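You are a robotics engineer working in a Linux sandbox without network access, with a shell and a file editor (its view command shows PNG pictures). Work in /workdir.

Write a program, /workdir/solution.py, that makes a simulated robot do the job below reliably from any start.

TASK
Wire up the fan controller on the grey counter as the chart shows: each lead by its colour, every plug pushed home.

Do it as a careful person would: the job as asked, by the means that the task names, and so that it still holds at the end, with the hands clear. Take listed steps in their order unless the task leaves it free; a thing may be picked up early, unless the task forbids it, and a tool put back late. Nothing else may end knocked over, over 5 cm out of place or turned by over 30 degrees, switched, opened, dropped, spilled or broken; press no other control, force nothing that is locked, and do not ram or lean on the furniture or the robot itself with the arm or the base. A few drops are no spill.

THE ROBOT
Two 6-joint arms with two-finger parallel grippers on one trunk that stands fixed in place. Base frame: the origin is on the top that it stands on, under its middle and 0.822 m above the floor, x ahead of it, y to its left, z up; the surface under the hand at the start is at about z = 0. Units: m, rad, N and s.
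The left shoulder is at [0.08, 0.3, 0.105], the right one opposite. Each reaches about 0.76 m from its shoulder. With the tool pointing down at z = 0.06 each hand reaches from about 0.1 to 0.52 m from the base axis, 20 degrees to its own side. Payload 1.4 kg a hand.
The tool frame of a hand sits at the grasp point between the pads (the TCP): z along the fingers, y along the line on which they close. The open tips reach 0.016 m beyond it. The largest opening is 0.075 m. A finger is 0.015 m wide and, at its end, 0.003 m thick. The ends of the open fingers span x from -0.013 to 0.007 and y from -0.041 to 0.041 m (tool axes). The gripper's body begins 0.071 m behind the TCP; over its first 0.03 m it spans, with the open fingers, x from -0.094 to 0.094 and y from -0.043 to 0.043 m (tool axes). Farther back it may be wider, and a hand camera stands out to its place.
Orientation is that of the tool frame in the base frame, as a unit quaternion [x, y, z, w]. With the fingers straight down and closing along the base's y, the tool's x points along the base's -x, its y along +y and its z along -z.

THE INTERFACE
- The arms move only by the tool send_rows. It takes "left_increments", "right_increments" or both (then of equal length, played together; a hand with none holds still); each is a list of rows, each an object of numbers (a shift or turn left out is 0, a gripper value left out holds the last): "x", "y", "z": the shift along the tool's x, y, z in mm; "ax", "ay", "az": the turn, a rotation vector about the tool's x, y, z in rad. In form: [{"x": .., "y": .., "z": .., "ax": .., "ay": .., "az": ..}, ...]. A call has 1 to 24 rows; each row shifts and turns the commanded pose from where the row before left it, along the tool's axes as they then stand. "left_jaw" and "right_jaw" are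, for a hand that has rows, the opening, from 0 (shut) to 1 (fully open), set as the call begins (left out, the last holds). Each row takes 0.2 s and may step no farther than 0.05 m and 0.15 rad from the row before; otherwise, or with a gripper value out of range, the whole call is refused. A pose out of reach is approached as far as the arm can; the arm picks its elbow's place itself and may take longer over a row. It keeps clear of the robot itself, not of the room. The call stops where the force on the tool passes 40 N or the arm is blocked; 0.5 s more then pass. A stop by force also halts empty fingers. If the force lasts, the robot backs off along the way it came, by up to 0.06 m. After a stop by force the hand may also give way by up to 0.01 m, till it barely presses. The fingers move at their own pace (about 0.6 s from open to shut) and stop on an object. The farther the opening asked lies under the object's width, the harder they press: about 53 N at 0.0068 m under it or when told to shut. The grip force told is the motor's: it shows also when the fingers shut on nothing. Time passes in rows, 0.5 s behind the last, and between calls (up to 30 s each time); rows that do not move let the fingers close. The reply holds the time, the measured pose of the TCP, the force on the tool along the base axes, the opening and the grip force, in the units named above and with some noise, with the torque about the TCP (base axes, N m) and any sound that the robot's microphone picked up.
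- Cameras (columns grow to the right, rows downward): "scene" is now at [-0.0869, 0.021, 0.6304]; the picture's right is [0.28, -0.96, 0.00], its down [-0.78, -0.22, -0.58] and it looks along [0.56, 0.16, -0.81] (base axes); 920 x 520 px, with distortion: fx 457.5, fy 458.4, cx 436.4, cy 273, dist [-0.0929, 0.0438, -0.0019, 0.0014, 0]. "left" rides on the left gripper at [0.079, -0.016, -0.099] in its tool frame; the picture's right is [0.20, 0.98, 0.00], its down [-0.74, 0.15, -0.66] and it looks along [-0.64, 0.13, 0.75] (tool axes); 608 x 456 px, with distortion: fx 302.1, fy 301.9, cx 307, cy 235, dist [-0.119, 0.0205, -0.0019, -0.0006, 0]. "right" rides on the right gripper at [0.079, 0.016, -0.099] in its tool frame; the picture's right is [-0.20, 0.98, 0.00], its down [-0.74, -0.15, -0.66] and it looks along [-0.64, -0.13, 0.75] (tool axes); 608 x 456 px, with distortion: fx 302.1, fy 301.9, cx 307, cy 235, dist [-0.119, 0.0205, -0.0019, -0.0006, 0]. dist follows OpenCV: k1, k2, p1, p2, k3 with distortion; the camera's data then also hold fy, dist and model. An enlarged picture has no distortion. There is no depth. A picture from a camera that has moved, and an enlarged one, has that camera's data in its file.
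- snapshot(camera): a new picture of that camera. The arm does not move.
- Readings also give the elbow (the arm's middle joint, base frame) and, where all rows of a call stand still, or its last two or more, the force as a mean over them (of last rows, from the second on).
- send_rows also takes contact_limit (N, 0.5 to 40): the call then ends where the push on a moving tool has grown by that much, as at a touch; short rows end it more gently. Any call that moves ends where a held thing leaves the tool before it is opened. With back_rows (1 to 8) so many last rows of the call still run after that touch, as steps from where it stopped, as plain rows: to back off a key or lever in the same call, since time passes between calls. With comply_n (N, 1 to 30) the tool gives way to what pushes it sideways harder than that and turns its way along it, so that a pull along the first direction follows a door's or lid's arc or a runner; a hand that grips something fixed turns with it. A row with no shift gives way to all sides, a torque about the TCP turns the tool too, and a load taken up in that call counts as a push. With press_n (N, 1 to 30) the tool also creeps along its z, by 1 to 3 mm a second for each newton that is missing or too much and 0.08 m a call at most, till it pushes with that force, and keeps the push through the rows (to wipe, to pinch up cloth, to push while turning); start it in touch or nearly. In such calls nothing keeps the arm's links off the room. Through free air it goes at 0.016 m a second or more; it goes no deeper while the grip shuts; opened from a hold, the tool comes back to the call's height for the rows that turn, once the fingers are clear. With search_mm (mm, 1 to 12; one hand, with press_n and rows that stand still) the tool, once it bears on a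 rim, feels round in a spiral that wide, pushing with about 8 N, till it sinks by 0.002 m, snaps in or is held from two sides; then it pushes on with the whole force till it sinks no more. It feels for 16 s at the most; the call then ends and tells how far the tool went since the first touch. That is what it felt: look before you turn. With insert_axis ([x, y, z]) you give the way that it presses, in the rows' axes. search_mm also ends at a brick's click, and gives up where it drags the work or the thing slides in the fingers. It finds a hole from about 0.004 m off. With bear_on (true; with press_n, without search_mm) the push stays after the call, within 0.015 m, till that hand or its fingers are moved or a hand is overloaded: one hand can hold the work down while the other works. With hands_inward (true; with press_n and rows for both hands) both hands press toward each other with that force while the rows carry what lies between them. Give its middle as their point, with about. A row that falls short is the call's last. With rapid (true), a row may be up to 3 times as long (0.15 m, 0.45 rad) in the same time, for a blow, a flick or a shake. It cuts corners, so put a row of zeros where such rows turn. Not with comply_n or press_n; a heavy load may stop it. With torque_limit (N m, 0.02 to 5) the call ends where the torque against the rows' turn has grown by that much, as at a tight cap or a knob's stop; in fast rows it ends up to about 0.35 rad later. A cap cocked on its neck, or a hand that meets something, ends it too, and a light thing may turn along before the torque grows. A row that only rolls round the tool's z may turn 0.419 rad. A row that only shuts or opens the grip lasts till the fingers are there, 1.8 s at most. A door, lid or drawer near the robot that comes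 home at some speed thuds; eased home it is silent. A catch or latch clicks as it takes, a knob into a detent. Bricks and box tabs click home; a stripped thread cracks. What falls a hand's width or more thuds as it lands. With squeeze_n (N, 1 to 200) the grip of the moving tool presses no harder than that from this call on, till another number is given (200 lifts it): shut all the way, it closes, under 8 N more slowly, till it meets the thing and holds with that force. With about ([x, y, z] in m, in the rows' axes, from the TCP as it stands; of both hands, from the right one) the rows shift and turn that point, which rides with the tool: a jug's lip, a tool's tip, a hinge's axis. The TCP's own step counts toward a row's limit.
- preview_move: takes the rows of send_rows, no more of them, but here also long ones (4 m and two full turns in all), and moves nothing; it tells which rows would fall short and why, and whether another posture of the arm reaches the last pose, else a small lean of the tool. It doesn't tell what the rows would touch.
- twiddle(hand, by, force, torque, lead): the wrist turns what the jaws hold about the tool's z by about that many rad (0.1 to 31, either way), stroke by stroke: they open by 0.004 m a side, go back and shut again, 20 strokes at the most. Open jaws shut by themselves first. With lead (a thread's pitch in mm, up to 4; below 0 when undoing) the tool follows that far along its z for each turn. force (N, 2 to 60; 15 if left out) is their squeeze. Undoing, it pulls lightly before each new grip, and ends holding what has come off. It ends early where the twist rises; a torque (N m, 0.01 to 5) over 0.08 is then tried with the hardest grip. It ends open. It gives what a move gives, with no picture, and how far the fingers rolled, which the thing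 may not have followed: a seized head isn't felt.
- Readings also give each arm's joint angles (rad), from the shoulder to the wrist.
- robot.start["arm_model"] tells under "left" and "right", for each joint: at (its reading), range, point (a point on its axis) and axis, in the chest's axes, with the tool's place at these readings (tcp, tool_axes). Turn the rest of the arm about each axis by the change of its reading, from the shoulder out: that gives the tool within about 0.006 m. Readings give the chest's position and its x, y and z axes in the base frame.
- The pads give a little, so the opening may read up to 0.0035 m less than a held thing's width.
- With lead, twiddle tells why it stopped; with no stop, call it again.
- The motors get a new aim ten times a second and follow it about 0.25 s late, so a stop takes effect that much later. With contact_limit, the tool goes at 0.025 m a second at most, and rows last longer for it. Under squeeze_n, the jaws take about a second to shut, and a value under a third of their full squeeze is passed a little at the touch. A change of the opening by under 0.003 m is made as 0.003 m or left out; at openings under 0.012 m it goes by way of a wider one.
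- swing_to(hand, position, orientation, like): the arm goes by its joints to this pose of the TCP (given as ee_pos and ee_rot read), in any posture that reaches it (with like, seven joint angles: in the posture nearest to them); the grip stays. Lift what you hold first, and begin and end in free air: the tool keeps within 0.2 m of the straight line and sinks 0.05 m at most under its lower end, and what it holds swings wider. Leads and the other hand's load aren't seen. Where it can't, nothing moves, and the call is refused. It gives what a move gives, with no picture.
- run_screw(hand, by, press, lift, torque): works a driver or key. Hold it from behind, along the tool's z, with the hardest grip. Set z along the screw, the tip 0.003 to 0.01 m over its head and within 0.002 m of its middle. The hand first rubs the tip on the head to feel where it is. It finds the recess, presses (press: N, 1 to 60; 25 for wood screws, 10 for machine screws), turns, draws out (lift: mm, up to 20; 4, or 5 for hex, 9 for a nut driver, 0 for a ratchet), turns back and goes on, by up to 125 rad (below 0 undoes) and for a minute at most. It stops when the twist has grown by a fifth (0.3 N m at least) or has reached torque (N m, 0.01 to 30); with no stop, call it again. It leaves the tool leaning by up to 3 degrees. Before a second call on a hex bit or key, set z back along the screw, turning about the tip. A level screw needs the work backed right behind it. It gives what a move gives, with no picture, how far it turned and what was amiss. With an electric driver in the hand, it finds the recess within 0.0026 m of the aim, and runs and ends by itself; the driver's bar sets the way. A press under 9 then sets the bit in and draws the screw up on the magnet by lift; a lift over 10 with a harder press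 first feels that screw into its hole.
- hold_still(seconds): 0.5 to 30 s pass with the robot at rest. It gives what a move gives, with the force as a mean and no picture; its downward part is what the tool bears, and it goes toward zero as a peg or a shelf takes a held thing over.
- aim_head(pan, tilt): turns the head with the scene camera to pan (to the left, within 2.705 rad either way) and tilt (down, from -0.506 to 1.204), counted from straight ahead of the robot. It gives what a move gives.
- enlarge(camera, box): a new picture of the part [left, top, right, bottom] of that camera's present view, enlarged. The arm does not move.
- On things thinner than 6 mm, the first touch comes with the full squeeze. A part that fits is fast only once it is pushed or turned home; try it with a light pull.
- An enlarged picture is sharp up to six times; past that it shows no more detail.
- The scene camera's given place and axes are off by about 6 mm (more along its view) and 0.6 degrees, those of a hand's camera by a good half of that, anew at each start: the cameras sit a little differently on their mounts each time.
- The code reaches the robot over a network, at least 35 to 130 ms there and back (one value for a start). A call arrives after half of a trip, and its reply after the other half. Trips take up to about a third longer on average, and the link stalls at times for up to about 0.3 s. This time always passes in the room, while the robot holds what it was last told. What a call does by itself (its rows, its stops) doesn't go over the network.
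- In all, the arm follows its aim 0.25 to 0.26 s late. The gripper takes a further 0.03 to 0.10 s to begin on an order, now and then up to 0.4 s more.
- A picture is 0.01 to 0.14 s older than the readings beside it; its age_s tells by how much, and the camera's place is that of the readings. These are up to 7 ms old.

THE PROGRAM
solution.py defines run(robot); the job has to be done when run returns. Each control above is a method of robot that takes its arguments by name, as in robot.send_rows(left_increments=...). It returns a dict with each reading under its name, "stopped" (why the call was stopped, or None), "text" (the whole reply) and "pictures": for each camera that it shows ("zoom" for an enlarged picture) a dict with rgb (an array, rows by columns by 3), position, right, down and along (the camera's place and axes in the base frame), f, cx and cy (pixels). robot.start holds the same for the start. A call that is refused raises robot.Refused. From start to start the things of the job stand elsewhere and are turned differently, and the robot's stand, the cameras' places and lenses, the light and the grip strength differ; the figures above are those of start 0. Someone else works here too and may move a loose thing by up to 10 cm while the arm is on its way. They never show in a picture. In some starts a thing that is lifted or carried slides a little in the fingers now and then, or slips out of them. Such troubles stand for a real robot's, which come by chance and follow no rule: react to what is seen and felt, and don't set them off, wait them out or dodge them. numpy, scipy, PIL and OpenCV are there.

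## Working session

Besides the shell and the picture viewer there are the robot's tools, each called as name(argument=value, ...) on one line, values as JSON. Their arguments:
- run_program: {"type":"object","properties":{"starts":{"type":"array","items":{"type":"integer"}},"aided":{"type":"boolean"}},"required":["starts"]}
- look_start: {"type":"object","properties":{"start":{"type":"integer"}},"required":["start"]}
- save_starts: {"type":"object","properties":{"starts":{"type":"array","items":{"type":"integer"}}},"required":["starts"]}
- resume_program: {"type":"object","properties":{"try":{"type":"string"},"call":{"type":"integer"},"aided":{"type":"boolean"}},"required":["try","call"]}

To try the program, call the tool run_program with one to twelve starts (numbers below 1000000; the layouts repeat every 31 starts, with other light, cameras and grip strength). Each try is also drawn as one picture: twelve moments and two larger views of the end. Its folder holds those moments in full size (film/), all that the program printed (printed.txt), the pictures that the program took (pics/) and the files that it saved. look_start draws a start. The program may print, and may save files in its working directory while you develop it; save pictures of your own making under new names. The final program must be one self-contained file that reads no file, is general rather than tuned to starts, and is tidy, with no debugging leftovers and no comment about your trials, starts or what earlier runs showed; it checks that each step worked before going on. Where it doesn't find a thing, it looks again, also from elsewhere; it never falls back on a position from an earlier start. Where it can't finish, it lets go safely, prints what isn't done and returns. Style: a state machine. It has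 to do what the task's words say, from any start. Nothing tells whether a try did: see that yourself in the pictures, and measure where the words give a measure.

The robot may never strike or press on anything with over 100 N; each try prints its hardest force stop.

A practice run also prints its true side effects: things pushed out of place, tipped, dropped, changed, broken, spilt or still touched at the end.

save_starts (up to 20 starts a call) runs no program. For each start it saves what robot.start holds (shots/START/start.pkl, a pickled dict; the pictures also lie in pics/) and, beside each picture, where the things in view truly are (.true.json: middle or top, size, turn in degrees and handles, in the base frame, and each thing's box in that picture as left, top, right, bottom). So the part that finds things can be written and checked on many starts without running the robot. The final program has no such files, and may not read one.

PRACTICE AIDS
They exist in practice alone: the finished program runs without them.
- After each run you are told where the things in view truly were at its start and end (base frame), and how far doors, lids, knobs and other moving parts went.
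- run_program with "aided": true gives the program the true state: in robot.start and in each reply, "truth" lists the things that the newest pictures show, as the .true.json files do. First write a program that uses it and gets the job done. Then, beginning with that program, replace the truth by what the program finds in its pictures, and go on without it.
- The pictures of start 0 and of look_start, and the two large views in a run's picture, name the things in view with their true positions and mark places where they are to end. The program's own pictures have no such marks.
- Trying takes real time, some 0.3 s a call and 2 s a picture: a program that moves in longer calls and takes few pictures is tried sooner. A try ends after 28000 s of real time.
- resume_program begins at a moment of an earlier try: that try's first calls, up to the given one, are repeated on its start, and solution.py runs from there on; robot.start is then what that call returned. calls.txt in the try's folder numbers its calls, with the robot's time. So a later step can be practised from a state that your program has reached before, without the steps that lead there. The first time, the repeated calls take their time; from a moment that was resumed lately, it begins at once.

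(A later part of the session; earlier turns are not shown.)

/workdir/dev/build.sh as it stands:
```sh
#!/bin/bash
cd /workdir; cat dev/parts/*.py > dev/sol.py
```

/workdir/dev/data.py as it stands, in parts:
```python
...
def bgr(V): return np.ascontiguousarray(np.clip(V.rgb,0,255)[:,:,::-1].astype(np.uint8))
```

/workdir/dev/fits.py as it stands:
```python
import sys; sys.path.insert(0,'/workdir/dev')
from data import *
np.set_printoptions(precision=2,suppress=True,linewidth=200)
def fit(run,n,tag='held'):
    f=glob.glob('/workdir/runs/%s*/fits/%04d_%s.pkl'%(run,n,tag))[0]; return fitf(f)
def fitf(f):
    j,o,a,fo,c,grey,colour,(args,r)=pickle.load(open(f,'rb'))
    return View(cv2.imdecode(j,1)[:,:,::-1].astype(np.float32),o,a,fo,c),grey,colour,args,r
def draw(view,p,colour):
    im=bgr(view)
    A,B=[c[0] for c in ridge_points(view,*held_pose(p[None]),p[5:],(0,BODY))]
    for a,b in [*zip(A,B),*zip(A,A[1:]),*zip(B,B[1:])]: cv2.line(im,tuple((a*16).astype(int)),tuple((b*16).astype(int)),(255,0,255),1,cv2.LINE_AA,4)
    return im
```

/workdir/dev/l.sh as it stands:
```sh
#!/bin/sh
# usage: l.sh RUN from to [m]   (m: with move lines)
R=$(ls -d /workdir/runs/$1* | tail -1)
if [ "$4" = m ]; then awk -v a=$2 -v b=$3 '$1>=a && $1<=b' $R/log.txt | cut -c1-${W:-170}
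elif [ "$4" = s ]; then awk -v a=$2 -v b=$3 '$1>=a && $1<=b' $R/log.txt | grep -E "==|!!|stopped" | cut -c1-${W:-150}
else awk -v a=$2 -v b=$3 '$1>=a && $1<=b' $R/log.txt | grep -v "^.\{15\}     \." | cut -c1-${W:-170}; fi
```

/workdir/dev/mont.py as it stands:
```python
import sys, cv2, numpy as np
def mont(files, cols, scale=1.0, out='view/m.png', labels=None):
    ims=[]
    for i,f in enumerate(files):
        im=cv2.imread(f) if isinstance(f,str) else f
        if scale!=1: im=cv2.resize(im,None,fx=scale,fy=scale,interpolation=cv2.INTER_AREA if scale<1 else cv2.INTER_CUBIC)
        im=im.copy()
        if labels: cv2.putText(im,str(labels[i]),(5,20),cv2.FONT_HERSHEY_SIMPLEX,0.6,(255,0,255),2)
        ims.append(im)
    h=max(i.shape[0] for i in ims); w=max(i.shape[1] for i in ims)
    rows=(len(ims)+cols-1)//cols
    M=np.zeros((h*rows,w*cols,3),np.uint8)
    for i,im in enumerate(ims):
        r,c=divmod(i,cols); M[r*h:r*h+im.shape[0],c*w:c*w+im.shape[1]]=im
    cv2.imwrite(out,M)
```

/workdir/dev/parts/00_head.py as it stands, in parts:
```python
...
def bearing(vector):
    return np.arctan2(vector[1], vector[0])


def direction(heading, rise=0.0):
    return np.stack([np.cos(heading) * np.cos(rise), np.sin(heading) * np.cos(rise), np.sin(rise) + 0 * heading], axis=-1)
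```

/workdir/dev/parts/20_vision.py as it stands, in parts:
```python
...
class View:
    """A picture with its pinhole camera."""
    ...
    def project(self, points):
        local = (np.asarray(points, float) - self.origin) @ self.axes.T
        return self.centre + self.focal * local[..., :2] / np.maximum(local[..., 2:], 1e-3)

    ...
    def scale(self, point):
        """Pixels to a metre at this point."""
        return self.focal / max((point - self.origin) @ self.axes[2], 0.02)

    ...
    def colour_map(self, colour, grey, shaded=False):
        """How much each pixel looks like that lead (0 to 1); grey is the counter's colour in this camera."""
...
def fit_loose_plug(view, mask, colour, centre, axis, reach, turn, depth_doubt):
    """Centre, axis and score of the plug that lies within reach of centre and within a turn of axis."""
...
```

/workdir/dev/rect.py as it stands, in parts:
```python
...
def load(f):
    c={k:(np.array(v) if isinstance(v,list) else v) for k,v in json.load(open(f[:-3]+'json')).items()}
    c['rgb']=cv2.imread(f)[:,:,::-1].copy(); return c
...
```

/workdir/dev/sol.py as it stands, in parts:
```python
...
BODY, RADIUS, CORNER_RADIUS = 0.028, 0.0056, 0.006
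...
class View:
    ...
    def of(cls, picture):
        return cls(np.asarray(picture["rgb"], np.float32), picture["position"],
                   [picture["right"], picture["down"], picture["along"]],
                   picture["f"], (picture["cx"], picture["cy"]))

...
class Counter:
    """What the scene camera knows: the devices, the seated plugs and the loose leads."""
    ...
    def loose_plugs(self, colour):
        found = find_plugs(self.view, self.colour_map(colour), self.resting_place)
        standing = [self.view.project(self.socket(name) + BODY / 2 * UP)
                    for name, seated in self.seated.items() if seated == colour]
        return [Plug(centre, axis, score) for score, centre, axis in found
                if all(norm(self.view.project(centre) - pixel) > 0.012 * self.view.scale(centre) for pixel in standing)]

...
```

```bash
cd /workdir && cat dev/rect.py dev/data.py dev/w.py; ls runs/036_start0; ls runs/036_start0/pics | wc -l; ls runs/036_start0/pics | sed -n 1,30p; sh dev/l.sh 036 0 9999 | grep -E "plugs|==" | cut -c1-150 | head -90
```

```text
import numpy as np, cv2, json
from mot import proj
def load(f):
    c={k:(np.array(v) if isinstance(v,list) else v) for k,v in json.load(open(f[:-3]+'json')).items()}
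    c['rgb']=cv2.imread(f)[:,:,::-1].copy(); return c
def rect(c,x0,x1,y0,y1,z,res):
    xs=np.arange(x1,x0,-res); ys=np.arange(y1,y0,-res)
    P=np.stack(list(np.meshgrid(xs,ys,indexing='ij'))+[np.full((len(xs),len(ys)),z)],-1)
    u=proj(c,P).astype(np.float32)
    return cv2.remap(c['rgb'],u[...,0],u[...,1],cv2.INTER_LINEAR)
def ray(c,u):
    u=np.asarray(u,float); x=(u[...,0]-c['cx'])/c['f']; y=(u[...,1]-c['cy'])/c.get('fy',c['f'])
    if 'dist' in c:
        K=np.eye(3); p=cv2.undistortPoints(np.stack([x,y],-1).reshape(-1,1,2),K,np.array(c['dist'],float)).reshape(u.shape); x,y=p[...,0],p[...,1]
    return x[...,None]*c['right']+y[...,None]*c['down']+c['along']
def onz(c,u,z):
    d=ray(c,u); return c['position']+d*((z-c['position'][2])/d[...,2])[...,None]
import sys,glob,pickle,time; sys.path.insert(0,'/workdir/dev')
from sol import *
from rect import load
from mont import mont
def mosaic(vs):
    f=vs[0].focal
    lo=np.min([-v.centre/v.focal for v in vs],0); hi=np.max([(np.array(v.rgb.shape[1::-1])-v.centre)/v.focal for v in vs],0)
    size=((hi-lo)*f).astype(int); M=np.zeros((size[1],size[0],3),np.float32)
    for v in vs:
        s=f/v.focal; A=np.array([[s,0,-lo[0]*f-s*v.centre[0]],[0,s,-lo[1]*f-s*v.centre[1]]])
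        cv2.warpAffine(v.rgb,A,tuple(size),M,borderMode=cv2.BORDER_TRANSPARENT)
    return View(M,vs[0].origin,vs[0].axes,f,-lo*f)
def scenes():
    for d in sorted(glob.glob('/workdir/runs/016_*')):
        T=pickle.load(open(d+'/truth.pkl','rb'))
        V=mosaic([View.of(load(d+'/pics/%03d_zoom.png'%i)) for i in (7,8,9,10)])
        g=np.stack(np.meshgrid(np.linspace(0.1,0.45,40),np.linspace(-0.2,0.2,40),[0]),-1).reshape(-1,1,3)
        yield d,T,V,np.median(sample(V.rgb,V.project(g))[:,0],0)
def bgr(V): return np.ascontiguousarray(np.clip(V.rgb,0,255)[:,:,::-1].astype(np.uint8))
import sys,glob,os; sys.path.insert(0,'/workdir/dev')
from mont import *
# usage: w.py run cols width [pattern|a-b ...]   (dbg pictures)
run=sys.argv[1]; run=sorted(glob.glob('/workdir/runs/*' if run=='-' else '/workdir/runs/'+run+'*'))[-1]
fs=sorted(glob.glob(run+'/dbg/*.jpg')); pats=[s for s in sys.argv[4:] if not s[0].isdigit()]; rng=[[int(x) for x in (s+'-'+s).split('-')[:2]] for s in sys.argv[4:] if s[0].isdigit()]
fs=[f for f in fs if (not pats or any(p in os.path.basename(f) for p in pats)) and (not rng or any(a<=int(os.path.basename(f)[:4])<=b for a,b in rng))]
W=int(sys.argv[3]); ims=[cv2.imread(f) for f in fs]; ims=[cv2.resize(i,(W,int(W*i.shape[0]/i.shape[1])),interpolation=cv2.INTER_AREA) for i in ims]
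mont(ims,int(sys.argv[2]),1,os.environ.get('O','/workdir/view/m0.png'),[os.path.basename(f)[:-4] for f in fs]); print(run,len(fs))
calls.txt
dbg
film
film.png
fits
log.txt
pics
printed.txt
solution.py
st
414
000_left.json
000_left.png
000_right.json
000_right.png
000_scene.json
000_scene.png
002_zoom.json
002_zoom.png
004_zoom.json
004_zoom.png
008_zoom.json
008_zoom.png
010_zoom.json
010_zoom.png
014_scene.json
014_scene.png
015_zoom.json
015_zoom.png
016_zoom.json
016_zoom.png
017_zoom.json
017_zoom.png
018_zoom.json
018_zoom.png
019_zoom.json
019_zoom.png
020_zoom.json
020_zoom.png
021_zoom.json
021_zoom.png
   0    0    0 == prepare None None 
  16   15    9 == survey None None 
  20   15   12   plugs red [(1.0, [282.0, 48.0, 6.0], -90, 0), (1.0, [238.0, 49.0, 6.0], -89, 0)]
  20   15   12 == pick red controller POWER left tilt 0 flip 1 (array([250.,  75.,   6.]), -14)
  23   24   15   plugs red [(1.0, [269.0, 38.0, 10.0], -89, 0), (0.9, [228.0, 36.0, 8.0], -90, 0)]
  26   26   16   plugs red [(1.0, [269.0, 38.0, 7.0], -89, 0), (1.0, [226.0, 39.0, 10.0], -90, 0)]
  30   29   18   plugs red [(1.0, [228.0, 40.0, 9.0], -90, 0), (0.98, [273.0, 32.0, 3.0], -78, -15)]
  32   32   19 == lay_down red controller POWER left
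  37   42   26 == survey red controller POWER left
  42   46   30   plugs red [(1.0, [282.0, 48.0, 6.0], -79, 0), (0.86, [257.0, 85.0, 5.0], -36, 0), (0.7, [267.0, 80.0, 11.0], 11, -39)]
  42   46   30 == pick red controller POWER right tilt 14 flip 0 
  45   55   33   plugs red [(1.0, [281.0, 34.0, 14.0], -82, -1), (0.94, [255.0, 68.0, 4.0], -36, -2)]
  48   58   34   plugs red [(1.0, [255.0, 70.0, 5.0], -33, -8), (0.73, [279.0, 40.0, 10.0], -79, -80)]
  52   61   36   plugs red [(0.92, [258.0, 70.0, 4.0], -35, -16), (0.75, [251.0, 73.0, 14.0], 144, -40)]
  55   64   39 == stand red controller POWER right
  69   88   58 == stand red controller POWER right
  69   88   58 == carry red controller POWER right
  72   93   64 == aim red controller POWER right
  74   96   67 == push red controller POWER right
  88  112   82 == release red controller POWER right
  91  117   86 == survey red controller POWER right
  96  121   90   plugs red [(1.0, [288.0, 37.0, 6.0], -96, -3), (0.95, [348.0, 42.0, 46.0], -172, 8), (0.75, [301.0, 194.0, 40.0], -76, 0)]
  96  121   90 == recover red battery POWER right
  96  121   90 == survey red battery POWER right
 100  121   92   plugs red [(1.0, [288.0, 37.0, 6.0], -99, -1), (0.94, [348.0, 42.0, 46.0], -172, 8), (0.75, [298.0, 202.0, 42.0], 54, -42)]
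 100  121   93 == recover red battery POWER right
 100  121   93 == survey red battery POWER right
 104  121   95   plugs red [(1.0, [288.0, 37.0, 6.0], -98, -2), (0.95, [348.0, 42.0, 46.0], -172, 8), (0.75, [301.0, 194.0, 40.0], -76, 0)]
 104  121   96 == recover red battery POWER right
 104  121   96 == survey red battery POWER right
 108  121   98   plugs red [(1.0, [288.0, 37.0, 6.0], -98, -2), (0.95, [348.0, 42.0, 46.0], -172, 8), (0.75, [298.0, 202.0, 42.0], 58, -41)]
 108  121   99 == recover red battery POWER right
 108  121   99 == survey red battery POWER right
 112  121  101   plugs red [(1.0, [288.0, 37.0, 6.0], -98, -2), (0.94, [348.0, 42.0, 46.0], -172, 8), (0.75, [298.0, 202.0, 42.0], 51, -44)]
 112  121  101 == recover red battery POWER right
 112  121  101 == survey red battery POWER right
 116  121  104   plugs red [(1.0, [288.0, 37.0, 6.0], -99, -1), (0.94, [348.0, 42.0, 46.0], -172, 8), (0.75, [298.0, 202.0, 41.0], 59, -41)]
 116  121  105 == recover red battery POWER right
 116  121  105 == survey red battery POWER right
 120  121  107   plugs red [(1.0, [288.0, 37.0, 5.0], -98, -2), (0.95, [348.0, 42.0, 46.0], -172, 9), (0.75, [298.0, 202.0, 42.0], 58, -41)]
 120  121  108 == recover red battery POWER right
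 120  121  108 == survey red battery POWER right
 124  121  110   plugs red [(1.0, [288.0, 37.0, 6.0], -99, -1), (0.95, [348.0, 42.0, 46.0], -172, 8), (0.75, [298.0, 202.0, 42.0], 58, -41)]
 124  121  111 == recover red battery POWER right
 124  121  111 == survey red battery POWER right
 128  121  113   plugs red [(1.0, [288.0, 37.0, 6.0], -98, -2), (0.95, [348.0, 42.0, 46.0], -172, 8), (0.74, [300.0, 202.0, 40.0], 59, -41)]
 128  121  114 == recover red battery POWER right
 128  121  114 == survey red battery POWER right
 132  121  116   plugs red [(1.0, [288.0, 37.0, 6.0], -99, -1), (0.95, [349.0, 42.0, 45.0], -172, 8), (0.76, [298.0, 202.0, 42.0], 62, -39)]
 132  121  117 == recover red battery POWER right
 132  121  117 == survey red battery POWER right
 136  121  119   plugs red [(1.0, [288.0, 37.0, 6.0], -98, -2), (0.96, [348.0, 42.0, 46.0], -172, 9), (0.75, [300.0, 202.0, 40.0], 58, -41)]
 136  121  120 == recover red battery POWER right
 136  121  120 == survey red battery POWER right
 140  121  122   plugs red [(1.0, [288.0, 37.0, 6.0], -98, -2), (0.95, [348.0, 42.0, 46.0], -172, 8), (0.75, [298.0, 202.0, 42.0], 58, -41)]
 140  121  122 == recover red battery POWER right
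 140  121  122 == survey red battery POWER right
 144  121  125   plugs blue [(0.99, [230.0, 345.0, 6.0], -87, -4), (0.94, [186.0, 344.0, 6.0], -88, -2)]
 144  121  125 == pick blue controller FAN left tilt 33 flip 0 
 146  138  127   plugs blue [(0.91, [193.0, 332.0, 10.0], -102, -61), (0.82, [235.0, 333.0, 15.0], -101, -66)]
 149  140  128   plugs blue [(1.0, [192.0, 333.0, 14.0], -88, 0), (1.0, [234.0, 336.0, 14.0], -86, 0)]
 153  144  130   plugs blue [(1.0, [234.0, 338.0, 14.0], -87, 0), (0.95, [192.0, 336.0, 13.0], -88, 0), (0.71, [233.0, 357.0, 13.0], 94, -11)]
 157  148  131   plugs blue [(1.0, [234.0, 338.0, 13.0], -87, 0), (0.96, [192.0, 336.0, 12.0], -99, -30)]
 160  151  133 == stand blue controller FAN left
 171  170  147 == stand blue controller FAN left
 171  170  147 == carry blue controller FAN left
 174  174  153 == aim blue controller FAN left
 178  179  160 == push blue controller FAN left
 190  193  179 == release blue controller FAN left
 193  198  185 == survey blue controller FAN left
 198  203  189   plugs blue [(0.98, [253.0, 315.0, 7.0], 164, -2), (0.75, [336.0, 89.0, 52.0], 12, -60), (0.66, [366.0, 94.0, 40.0], 8, -59)]
 198  203  189 == pick blue blower FAN left tilt 14 flip 0 
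 200  208  191   plugs blue [(1.0, [246.0, 302.0, 11.0], 172, -11)]
 203  210  192   plugs blue [(0.98, [246.0, 302.0, 8.0], 172, 0)]
 207  214  194   plugs blue [(0.98, [246.0, 303.0, 7.0], 173, 6)]
 210  217  196 == stand blue blower FAN left
 222  236  214 == stand blue blower FAN left
 222  236  214 == carry blue blower FAN left
 225  241  221 == aim blue blower FAN left
 231  249  230 == push blue blower FAN left
 247  270  245 == release blue blower FAN left
 250  276  248 == survey blue blower FAN left
 255  281  251   plugs white [(1.0, [409.0, -106.0, 6.0], 84, 0), (0.99, [454.0, -109.0, 5.0], 82, -1), (0.75, [74.0, 413.0, 6.0], -110, 0)]
 255  281  251 == pick white controller ALARM right tilt 33 flip 0 
 257  288  253   plugs white [(0.95, [447.0, -117.0, 9.0], 82, -5), (0.92, [403.0, -112.0, 10.0], 99, -41), (0.64, [345.0, -151.0, 6.0], -91, 0)]
 260  290  254   plugs white [(1.0, [446.0, -116.0, 11.0], 89, -1), (0.98, [402.0, -113.0, 9.0], 89, 2), (0.78, [402.0, -125.0, 15.0], -101, -44)]
 264  294  256   plugs white [(0.93, [404.0, -114.0, 8.0], 90, -34), (0.54, [444.0, -113.0, 21.0], 58, -61)]
 267  297  257 == stand white controller ALARM right
 280  318  271 == stand white controller ALARM right
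 280  318  271 == carry white controller ALARM right
```

```bash
cd /workdir && sh dev/l.sh 036 280 9999 | grep -E "plugs|==" | cut -c1-150 | sed -n 1,50p; cat > /tmp/t8.py <<'E'
import sys; sys.path.insert(0,'/workdir/dev')
from fits import *
import time
# (picture, colour, rough centre, rough heading)
cases=[(23,'red',(238,49,6),-89,.03),(26,'red',(228,36,6),-90,.008),(30,'red',(226,39,6),-90,.005),(45,'red',(257,85,6),-36,.03),(48,'red',(255,68,6),-36,.008),(52,'red',(255,70,6),-36,.005),
(146,'blue',(230,345,6),-87,.03),(149,'blue',(235,333,10),-87,.008),(153,'blue',(234,336,12),-87,.005),(200,'blue',(253,315,6),164,.03),(257,'white',(409,-106,6),84,.03),(260,'white',(403,-112,8),84,.008),(264,'white',(402,-113,8),84,.005)]
d=pickle.load(open('/workdir/runs/036_start0/st/20.pkl','rb'))
ims=[]
for n,col,c,h,reach in cases:
    V=View.of(load('/workdir/runs/036_start0/pics/%03d_zoom.png'%n))
    grey=d['arms']['left']['grey']
    t=time.time(); mask=V.colour_map(col,grey,True)
    p,a,s=fit_loose_plug(V,mask,col,np.array(c)/1000,direction(np.radians(h)),max(reach,.012),0.45,0.004)
    print(n,col,(p*1000).round(1),np.degrees([bearing(a),np.arcsin(a[2])]).round(),round(s,2),round(time.time()-t,1))
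    im=bgr(V); u=V.project([p-a*BODY/2,p+a*BODY/2]).astype(int); cv2.arrowedLine(im,tuple(u[0]),tuple(u[1]),(255,0,255),1); ims.append(cv2.resize(im,(400,300)))
mont(ims,5,1,'/workdir/view/m0.png',[str(c[0]) for c in cases])
E
sh dev/build.sh; python /tmp/t8.py
```

```text
 280  318  271 == stand white controller ALARM right
 280  318  271 == carry white controller ALARM right
 283  322  275 == recover white controller ALARM right
 285  327  277 == lay_down white controller ALARM right
 290  336  283 == survey white controller ALARM right
 295  340  287   plugs white [(0.99, [309.0, -23.0, 6.0], 161, 8), (0.96, [423.0, -23.0, 3.0], -155, 0), (0.73, [72.0, 409.0, 7.0], -109, 13)]
 295  340  287 == pick white controller ALARM right tilt 14 flip 0 
 298  348  289   plugs white [(0.99, [298.0, -35.0, 2.0], 163, -11), (0.53, [363.0, -6.0, 1.0], 12, -65)]
 301  350  290   plugs white [(0.97, [299.0, -36.0, -1.0], 162, -3), (0.52, [362.0, -11.0, -3.0], -7, -59)]
 305  354  291   plugs white [(0.98, [298.0, -34.0, 11.0], 155, 20)]
 308  357  293 == stand white controller ALARM right
 308  357  293 == recover white controller ALARM right
 310  360  295 == lay_down white controller ALARM right
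 315  369  299 == survey white controller ALARM right
 320  373  303   plugs white [(0.98, [301.0, -23.0, 6.0], 162, 11), (0.85, [419.0, -22.0, 6.0], -110, -60), (0.73, [74.0, 413.0, 7.0], -110, 0)]
 320  373  303 == pick white controller ALARM right tilt 24 flip 0 
 323  381  305   plugs white [(0.96, [288.0, -34.0, 7.0], 166, -30), (0.58, [361.0, -12.0, 11.0], 2, -59)]
 326  383  306   plugs white [(0.91, [286.0, -33.0, 6.0], 163, -64)]
 330  386  307   plugs white [(0.96, [291.0, -35.0, 14.0], 162, 1)]
 334  390  309   plugs white [(0.98, [290.0, -34.0, 14.0], 163, -2)]
 337  393  311 == stand white controller ALARM right
 350  413  323 == stand white controller ALARM right
 350  413  323 == carry white controller ALARM right
 353  418  327 == aim white controller ALARM right
 365  431  340 == push white controller ALARM right
 384  453  357 == release white controller ALARM right
 387  459  360 == survey white controller ALARM right
 393  465  363   plugs white [(0.83, [403.0, -7.0, 12.0], -150, -42), (0.75, [74.0, 412.0, 6.0], -109, 0), (0.69, [144.0, 389.0, 3.0], -114, 0)]
 393  465  364 == pick white buzzer ALARM left tilt 14 flip 1 (array([175., 100.,   6.]), -120)
 396  475  366   plugs white []
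 396  475  366 == recover white buzzer ALARM left
 398  478  367 == survey white buzzer ALARM left
 404  486  371   plugs white [(0.84, [409.0, -7.0, 4.0], -155, -33), (0.74, [74.0, 412.0, 6.0], -109, 0), (0.69, [143.0, 387.0, 6.0], -114, 0)]
 404  486  371 == pick white buzzer ALARM left tilt 14 flip 1 (array([175., 150.,   6.]), -165)
 407  496  374   plugs white [(0.58, [404.0, -16.0, 3.0], -157, -23)]
 407  496  374 == recover white buzzer ALARM left
 409  499  374 == survey white buzzer ALARM left
 415  508  378   plugs white [(0.83, [403.0, -7.0, 11.0], -153, -36), (0.76, [74.0, 414.0, 6.0], -110, 0), (0.67, [144.0, 388.0, 6.0], -115, 0)]
 415  508  378 == pick white buzzer ALARM left tilt 14 flip 1 (array([175., 100.,   6.]), -120)
 418  518  381   plugs white [(0.7, [395.0, -19.0, 9.0], -157, -6)]
 421  520  381   plugs white []
 421  520  381 == recover white buzzer ALARM left
 423  522  382 == survey white buzzer ALARM left
 429  530  386   plugs white [(0.83, [403.0, -7.0, 11.0], -154, -33), (0.77, [74.0, 413.0, 6.0], -110, 0), (0.68, [143.0, 386.0, 8.0], -114, 0)]
 429  530  387 == pick white buzzer ALARM left tilt 14 flip 1 (array([175., 150.,   6.]), -165)
 432  541  389   plugs white [(0.54, [405.0, -20.0, 5.0], -151, -20)]
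 432  541  389 == recover white buzzer ALARM left
 434  544  390 == survey white buzzer ALARM left
 440  552  394   plugs white [(0.83, [403.0, -7.0, 11.0], -154, -34), (0.74, [73.0, 412.0, 6.0], -110, 1), (0.71, [354.0, 144.0, 46.0], 8, -62)]
 440  552  394 == pick white buzzer ALARM left tilt 14 flip 1 (array([175., 100.,   6.]), -120)Traceback (most recent call last):
  File "/tmp/t8.py", line 10, in <module>
    V=View.of(load('/workdir/runs/036_start0/pics/%03d_zoom.png'%n))
              ~~~~^^^^^^^^^^^^^^^^^^^^^^^^^^^^^^^^^^^^^^^^^^^^^^^^^
  File "/workdir/dev/rect.py", line 4, in load
    c={k:(np.array(v) if isinstance(v,list) else v) for k,v in json.load(open(f[:-3]+'json')).items()}
                                                                         ~~~~^^^^^^^^^^^^^^^
FileNotFoundError: [Errno 2] No such file or directory: '/workdir/runs/036_start0/pics/023_zoom.json'
```

```bash
cd /workdir && sed -n 14,36p runs/036_start0/calls.txt | cut -c1-130; grep -n "enlarge" runs/036_start0/calls.txt | grep -v scene | awk '{print $1}' | tr '\n' ' ' | cut -c1-900
```

```text
14 14.9 s enlarge
15 15.0 s enlarge
16 15.0 s enlarge
17 15.7 s enlarge
18 15.8 s enlarge
19 15.8 s enlarge
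20 15.9 s enlarge
21 21.9 s send_rows
22 23.6 s send_rows
23 23.6 s enlarge
24 24.4 s send_rows
25 25.6 s send_rows
26 25.6 s enlarge
27 26.5 s send_rows
28 27.2 s send_rows
29 29.4 s send_rows
30 29.4 s enlarge
31 31.1 s send_rows
32 32.4 s send_rows
33 35.8 s send_rows
34 36.5 s send_rows
35 39.0 s send_rows
36 40.5 s send_rows
2:2 4:4 7:7 9:9 13:13 14:14 15:15 16:16 17:17 18:18 19:19 20:20 23:23 26:26 30:30 39:39 40:40 41:41 42:42 45:45 48:48 52:52 55:55 69:69 72:72 74:74 78:78 88:88 93:93 94:94 95:95 96:96 97:97 98:98 99:99 100:100 101:101 102:102 103:103 104:104 105:105 106:106 107:107 108:108 109:109 110:110 111:111 112:112 113:113 114:114 115:115 116:116 117:117 118:118 119:119 120:120 121:121 122:122 123:123 124:124 125:125 126:126 127:127 128:128 129:129 130:130 131:131 132:132 133:133 134:134 135:135 136:136 137:137 138:138 139:139 140:140 141:141 142:142 143:143 144:144 146:146 149:149 153:153 157:157 160:160 171:171 174:174 176:176 178:178 182:182 190:190 195:195 196:196 197:197 198:198 200:200 203:203 207:207 210:210 222:222 225:225 227:227 229:229 231:231 235:235 247:247 252:252 253:253 254:254 255:255 257:257 260:260 264:264 267:267 280:280 283:283 292:292 293:293 294:294 295:295 298:298 301:301 30
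```

```bash
cd /workdir && cat >> dev/fits.py <<'E'
def pic(run,call):
    d=sorted(glob.glob('/workdir/runs/%s*'%run))[-1]
    ks=[int(l.split()[0]) for l in open(d+'/calls.txt') if l.split()[-1]=='enlarge']
    fs=sorted(glob.glob(d+'/pics/*_zoom.png'),key=lambda f:int(f.split('/')[-1].split('_')[0]))
    return View.of(load(fs[ks.index(call)-len(ks)]))
E
cat > /tmp/t8.py <<'E'
import sys; sys.path.insert(0,'/workdir/dev')
from fits import *
import time
cases=[(23,'red',(238,49,6),-89,.03),(26,'red',(228,36,6),-90,.008),(30,'red',(226,39,6),-90,.005),(45,'red',(257,85,6),-36,.03),(48,'red',(255,68,6),-36,.008),(52,'red',(255,70,6),-36,.005),
(146,'blue',(230,345,6),-87,.03),(149,'blue',(235,333,10),-87,.008),(153,'blue',(234,336,12),-87,.005),(200,'blue',(253,315,6),164,.03),(257,'white',(409,-106,6),84,.03),(260,'white',(403,-112,8),84,.008),(264,'white',(402,-113,8),84,.005),
(298,'white',(309,-23,6),161,.03),(305,'white',(299,-35,6),161,.005),(396,'white',(403,-7,6),-150,.03),(407,'white',(403,-7,6),-150,.03),(418,'white',(403,-7,6),-150,.03),(421,'white',(395,-19,6),-150,.008),(432,'white',(403,-7,6),-150,.03)]
d=pickle.load(open('/workdir/runs/036_start0/st/20.pkl','rb'))
ims=[]
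for n,col,c,h,reach in cases:
    V=pic('036',n)
    grey=d['arms']['left']['grey']
    t=time.time(); mask=V.colour_map(col,grey,True)
    p,a,s=fit_loose_plug(V,mask,col,np.array(c)/1000,direction(np.radians(h)),max(reach,.012),0.45,0.004)
    print(n,col,(p*1000).round(1),np.degrees([bearing(a),np.arcsin(a[2])]).round(),round(s,2),round(time.time()-t,1))
    im=bgr(V); u=V.project([p-a*BODY/2,p+a*BODY/2]).astype(int); cv2.arrowedLine(im,tuple(u[0]),tuple(u[1]),(255,0,255),2); ims.append(cv2.resize(im,(360,270),interpolation=cv2.INTER_AREA))
mont(ims,5,1,'/workdir/view/m0.png',[str(c[0]) for c in cases])
E
python /tmp/t8.py
```

```text
23 red [228.8  70.7   5.6] [-87. -13.] 0.55 0.2
26 red [228.4  30.3   5.1] [-90.  -0.] 1.11 0.1
30 red [230.2  31.8   5.1] [-90.   0.] 1.13 0.1
45 red [256.7  64.6   9.8] [-35.  -0.] 0.9 0.3
48 red [256.1  66.6   8.6] [-35.   0.] 1.0 0.1
52 red [259.   65.4   8.7] [-36.   1.] 1.03 0.1
146 blue [235.1 344.2   5.7] [-87.  -0.] 0.75 0.2
149 blue [235.  341.9   3.1] [-86.   5.] 1.07 0.1
153 blue [233.4 344.1   2.7] [-86.   3.] 1.05 0.1
200 blue [254.2 302.2   3.7] [172.   1.] 0.91 0.1
257 white [ 406.  -111.1    7.9] [88. -0.] 0.66 0.4
260 white [ 408.1 -111.3   11. ] [85.  2.] 0.68 0.3
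264 white [ 406.5 -112.7   12.5] [87.  0.] 0.9 0.2
298 white [296.4 -30.6  11.7] [161. -11.] 0.79 0.4
305 white [297.3 -30.5  14.2] [162. -19.] 0.86 0.2
396 white [391.4 -22.1   4.6] [-158.    2.] 0.83 0.4
407 white [391.8 -22.1   4.6] [-158.    2.] 0.82 0.3
418 white [391.  -22.8   4.7] [-158.   -0.] 0.79 0.4
421 white [389.9 -24.1   2.5] [-158.    3.] 0.93 0.1
432 white [391.5 -22.5   4.5] [-158.    2.] 0.82 0.4
```

View /workdir/view/m0.png

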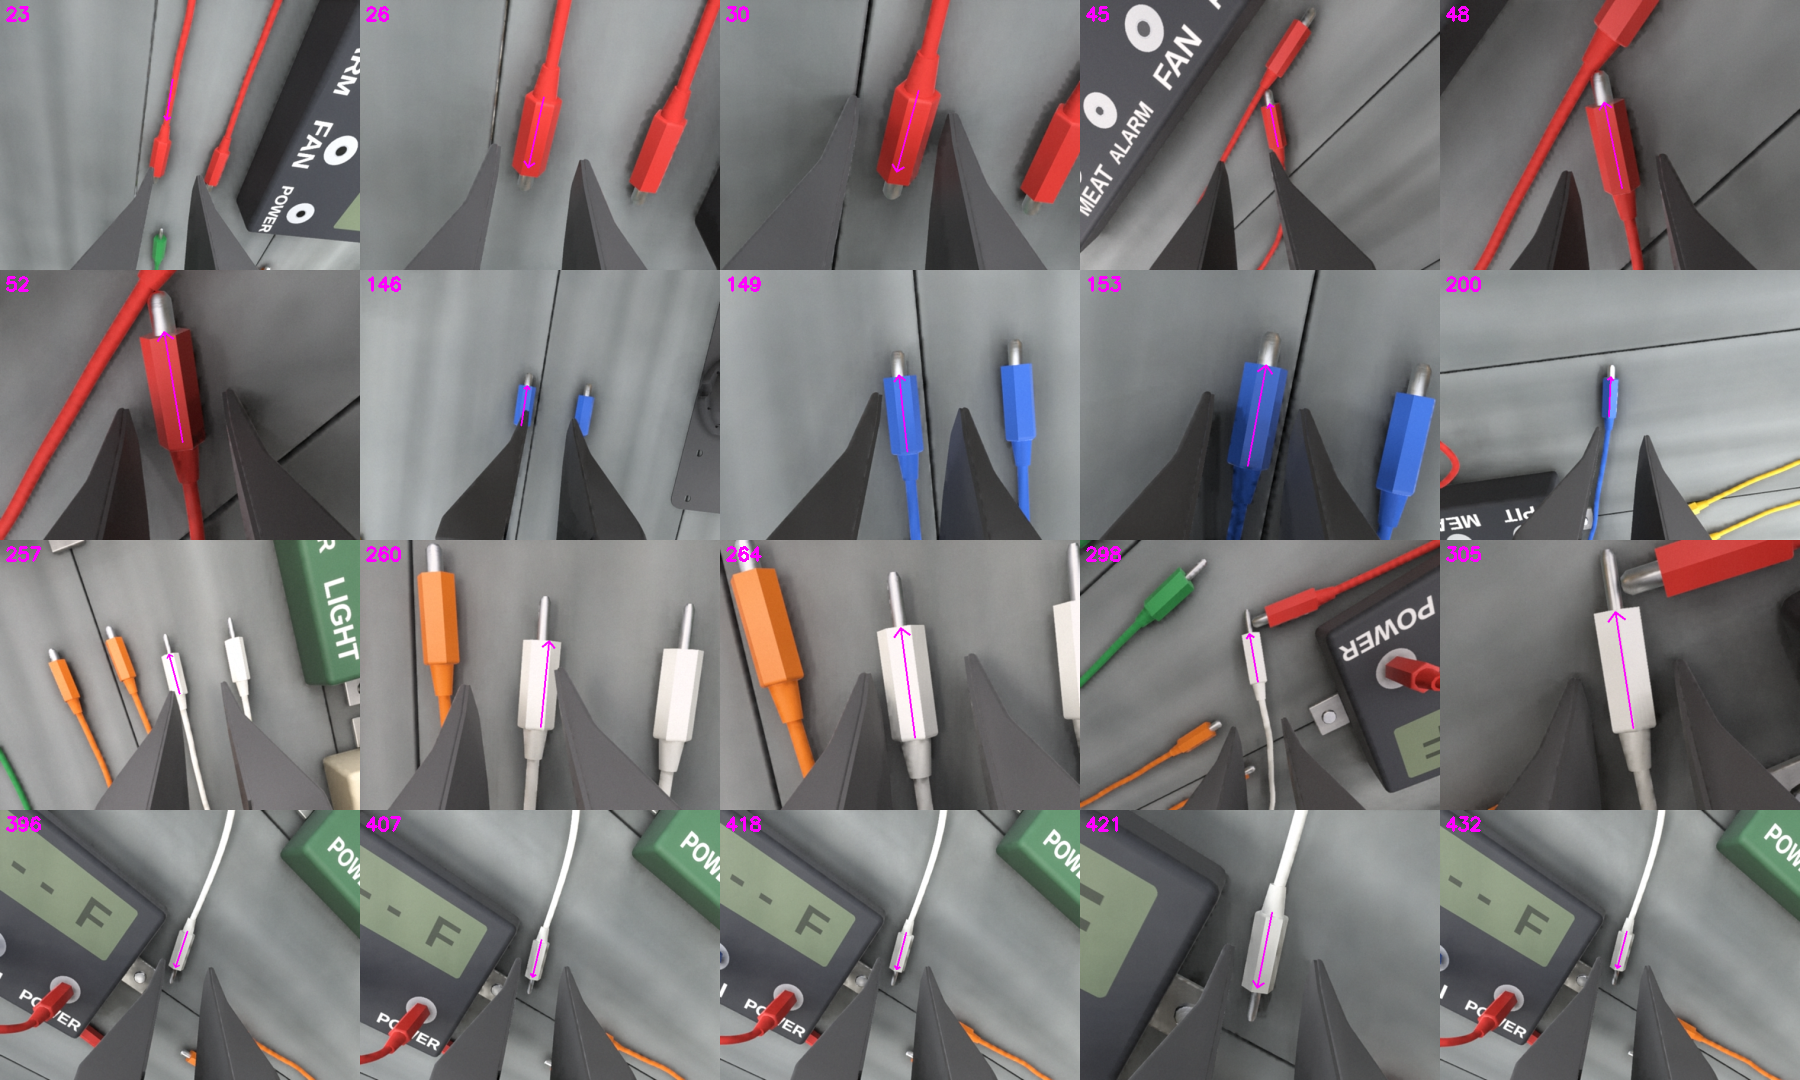

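```bash
cd /workdir && cat >> dev/fits.py <<'E'
def counter_at(run,n):
    d=pickle.load(open(glob.glob('/workdir/runs/%s*/st/%d.pkl'%(run,n))[0],'rb')); c=Counter(None); vars(c).update(d['counter'])
    (j,*cam),fixed=pickle.load(open(d['view'],'rb')); c.view=View(cv2.imdecode(j,1)[:,:,::-1].astype(np.float32),*cam)
    c.fixed_colours={k:np.unpackbits(v)[:s[0]*s[1]].reshape(s)>0 for k,(v,s) in fixed.items()}; c.maps={}
    return c,d
def crop(V,p,half=70):
    u=np.maximum(V.project(p).astype(int)-half,0); return View(V.rgb[u[1]:u[1]+2*half,u[0]:u[0]+2*half],V.origin,V.axes,V.focal,V.centre-u)
E
cat > /tmp/t9.py <<'E'
import sys; sys.path.insert(0,'/workdir/dev')
from fits import *
ims=[];labs=[]
for n in (393,):
    c,d=counter_at('036',n); print(c.view.rgb.shape,c.view.scale(np.array([.3,0,0])))
    cv2.imwrite('/workdir/view/m1.png',bgr(c.view))
    for col in PIN_LENGTH:
        for p in c.loose_plugs(col)[:5]:
            if p.score<0.55: continue
            V=crop(c.view,p.centre)
            q,a,s=fit_loose_plug(V,V.colour_map(col,c.grey,True),col,p.centre,p.axis,0.006,0.3,0.003)
            im=bgr(V); u=V.project([q-a*BODY/2,q+a*BODY/2]).astype(int); cv2.arrowedLine(im,tuple(u[0]),tuple(u[1]),(255,0,255),1)
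            ims.append(cv2.resize(im,(210,210))); labs.append('%s %.2f %.2f'%(col[:3],p.score,s))
mont(ims,8,1,'/workdir/view/m0.png',labs)
E
python /tmp/t9.py
```

```text
(1018, 1739, 3) 1453.9640790784722
```

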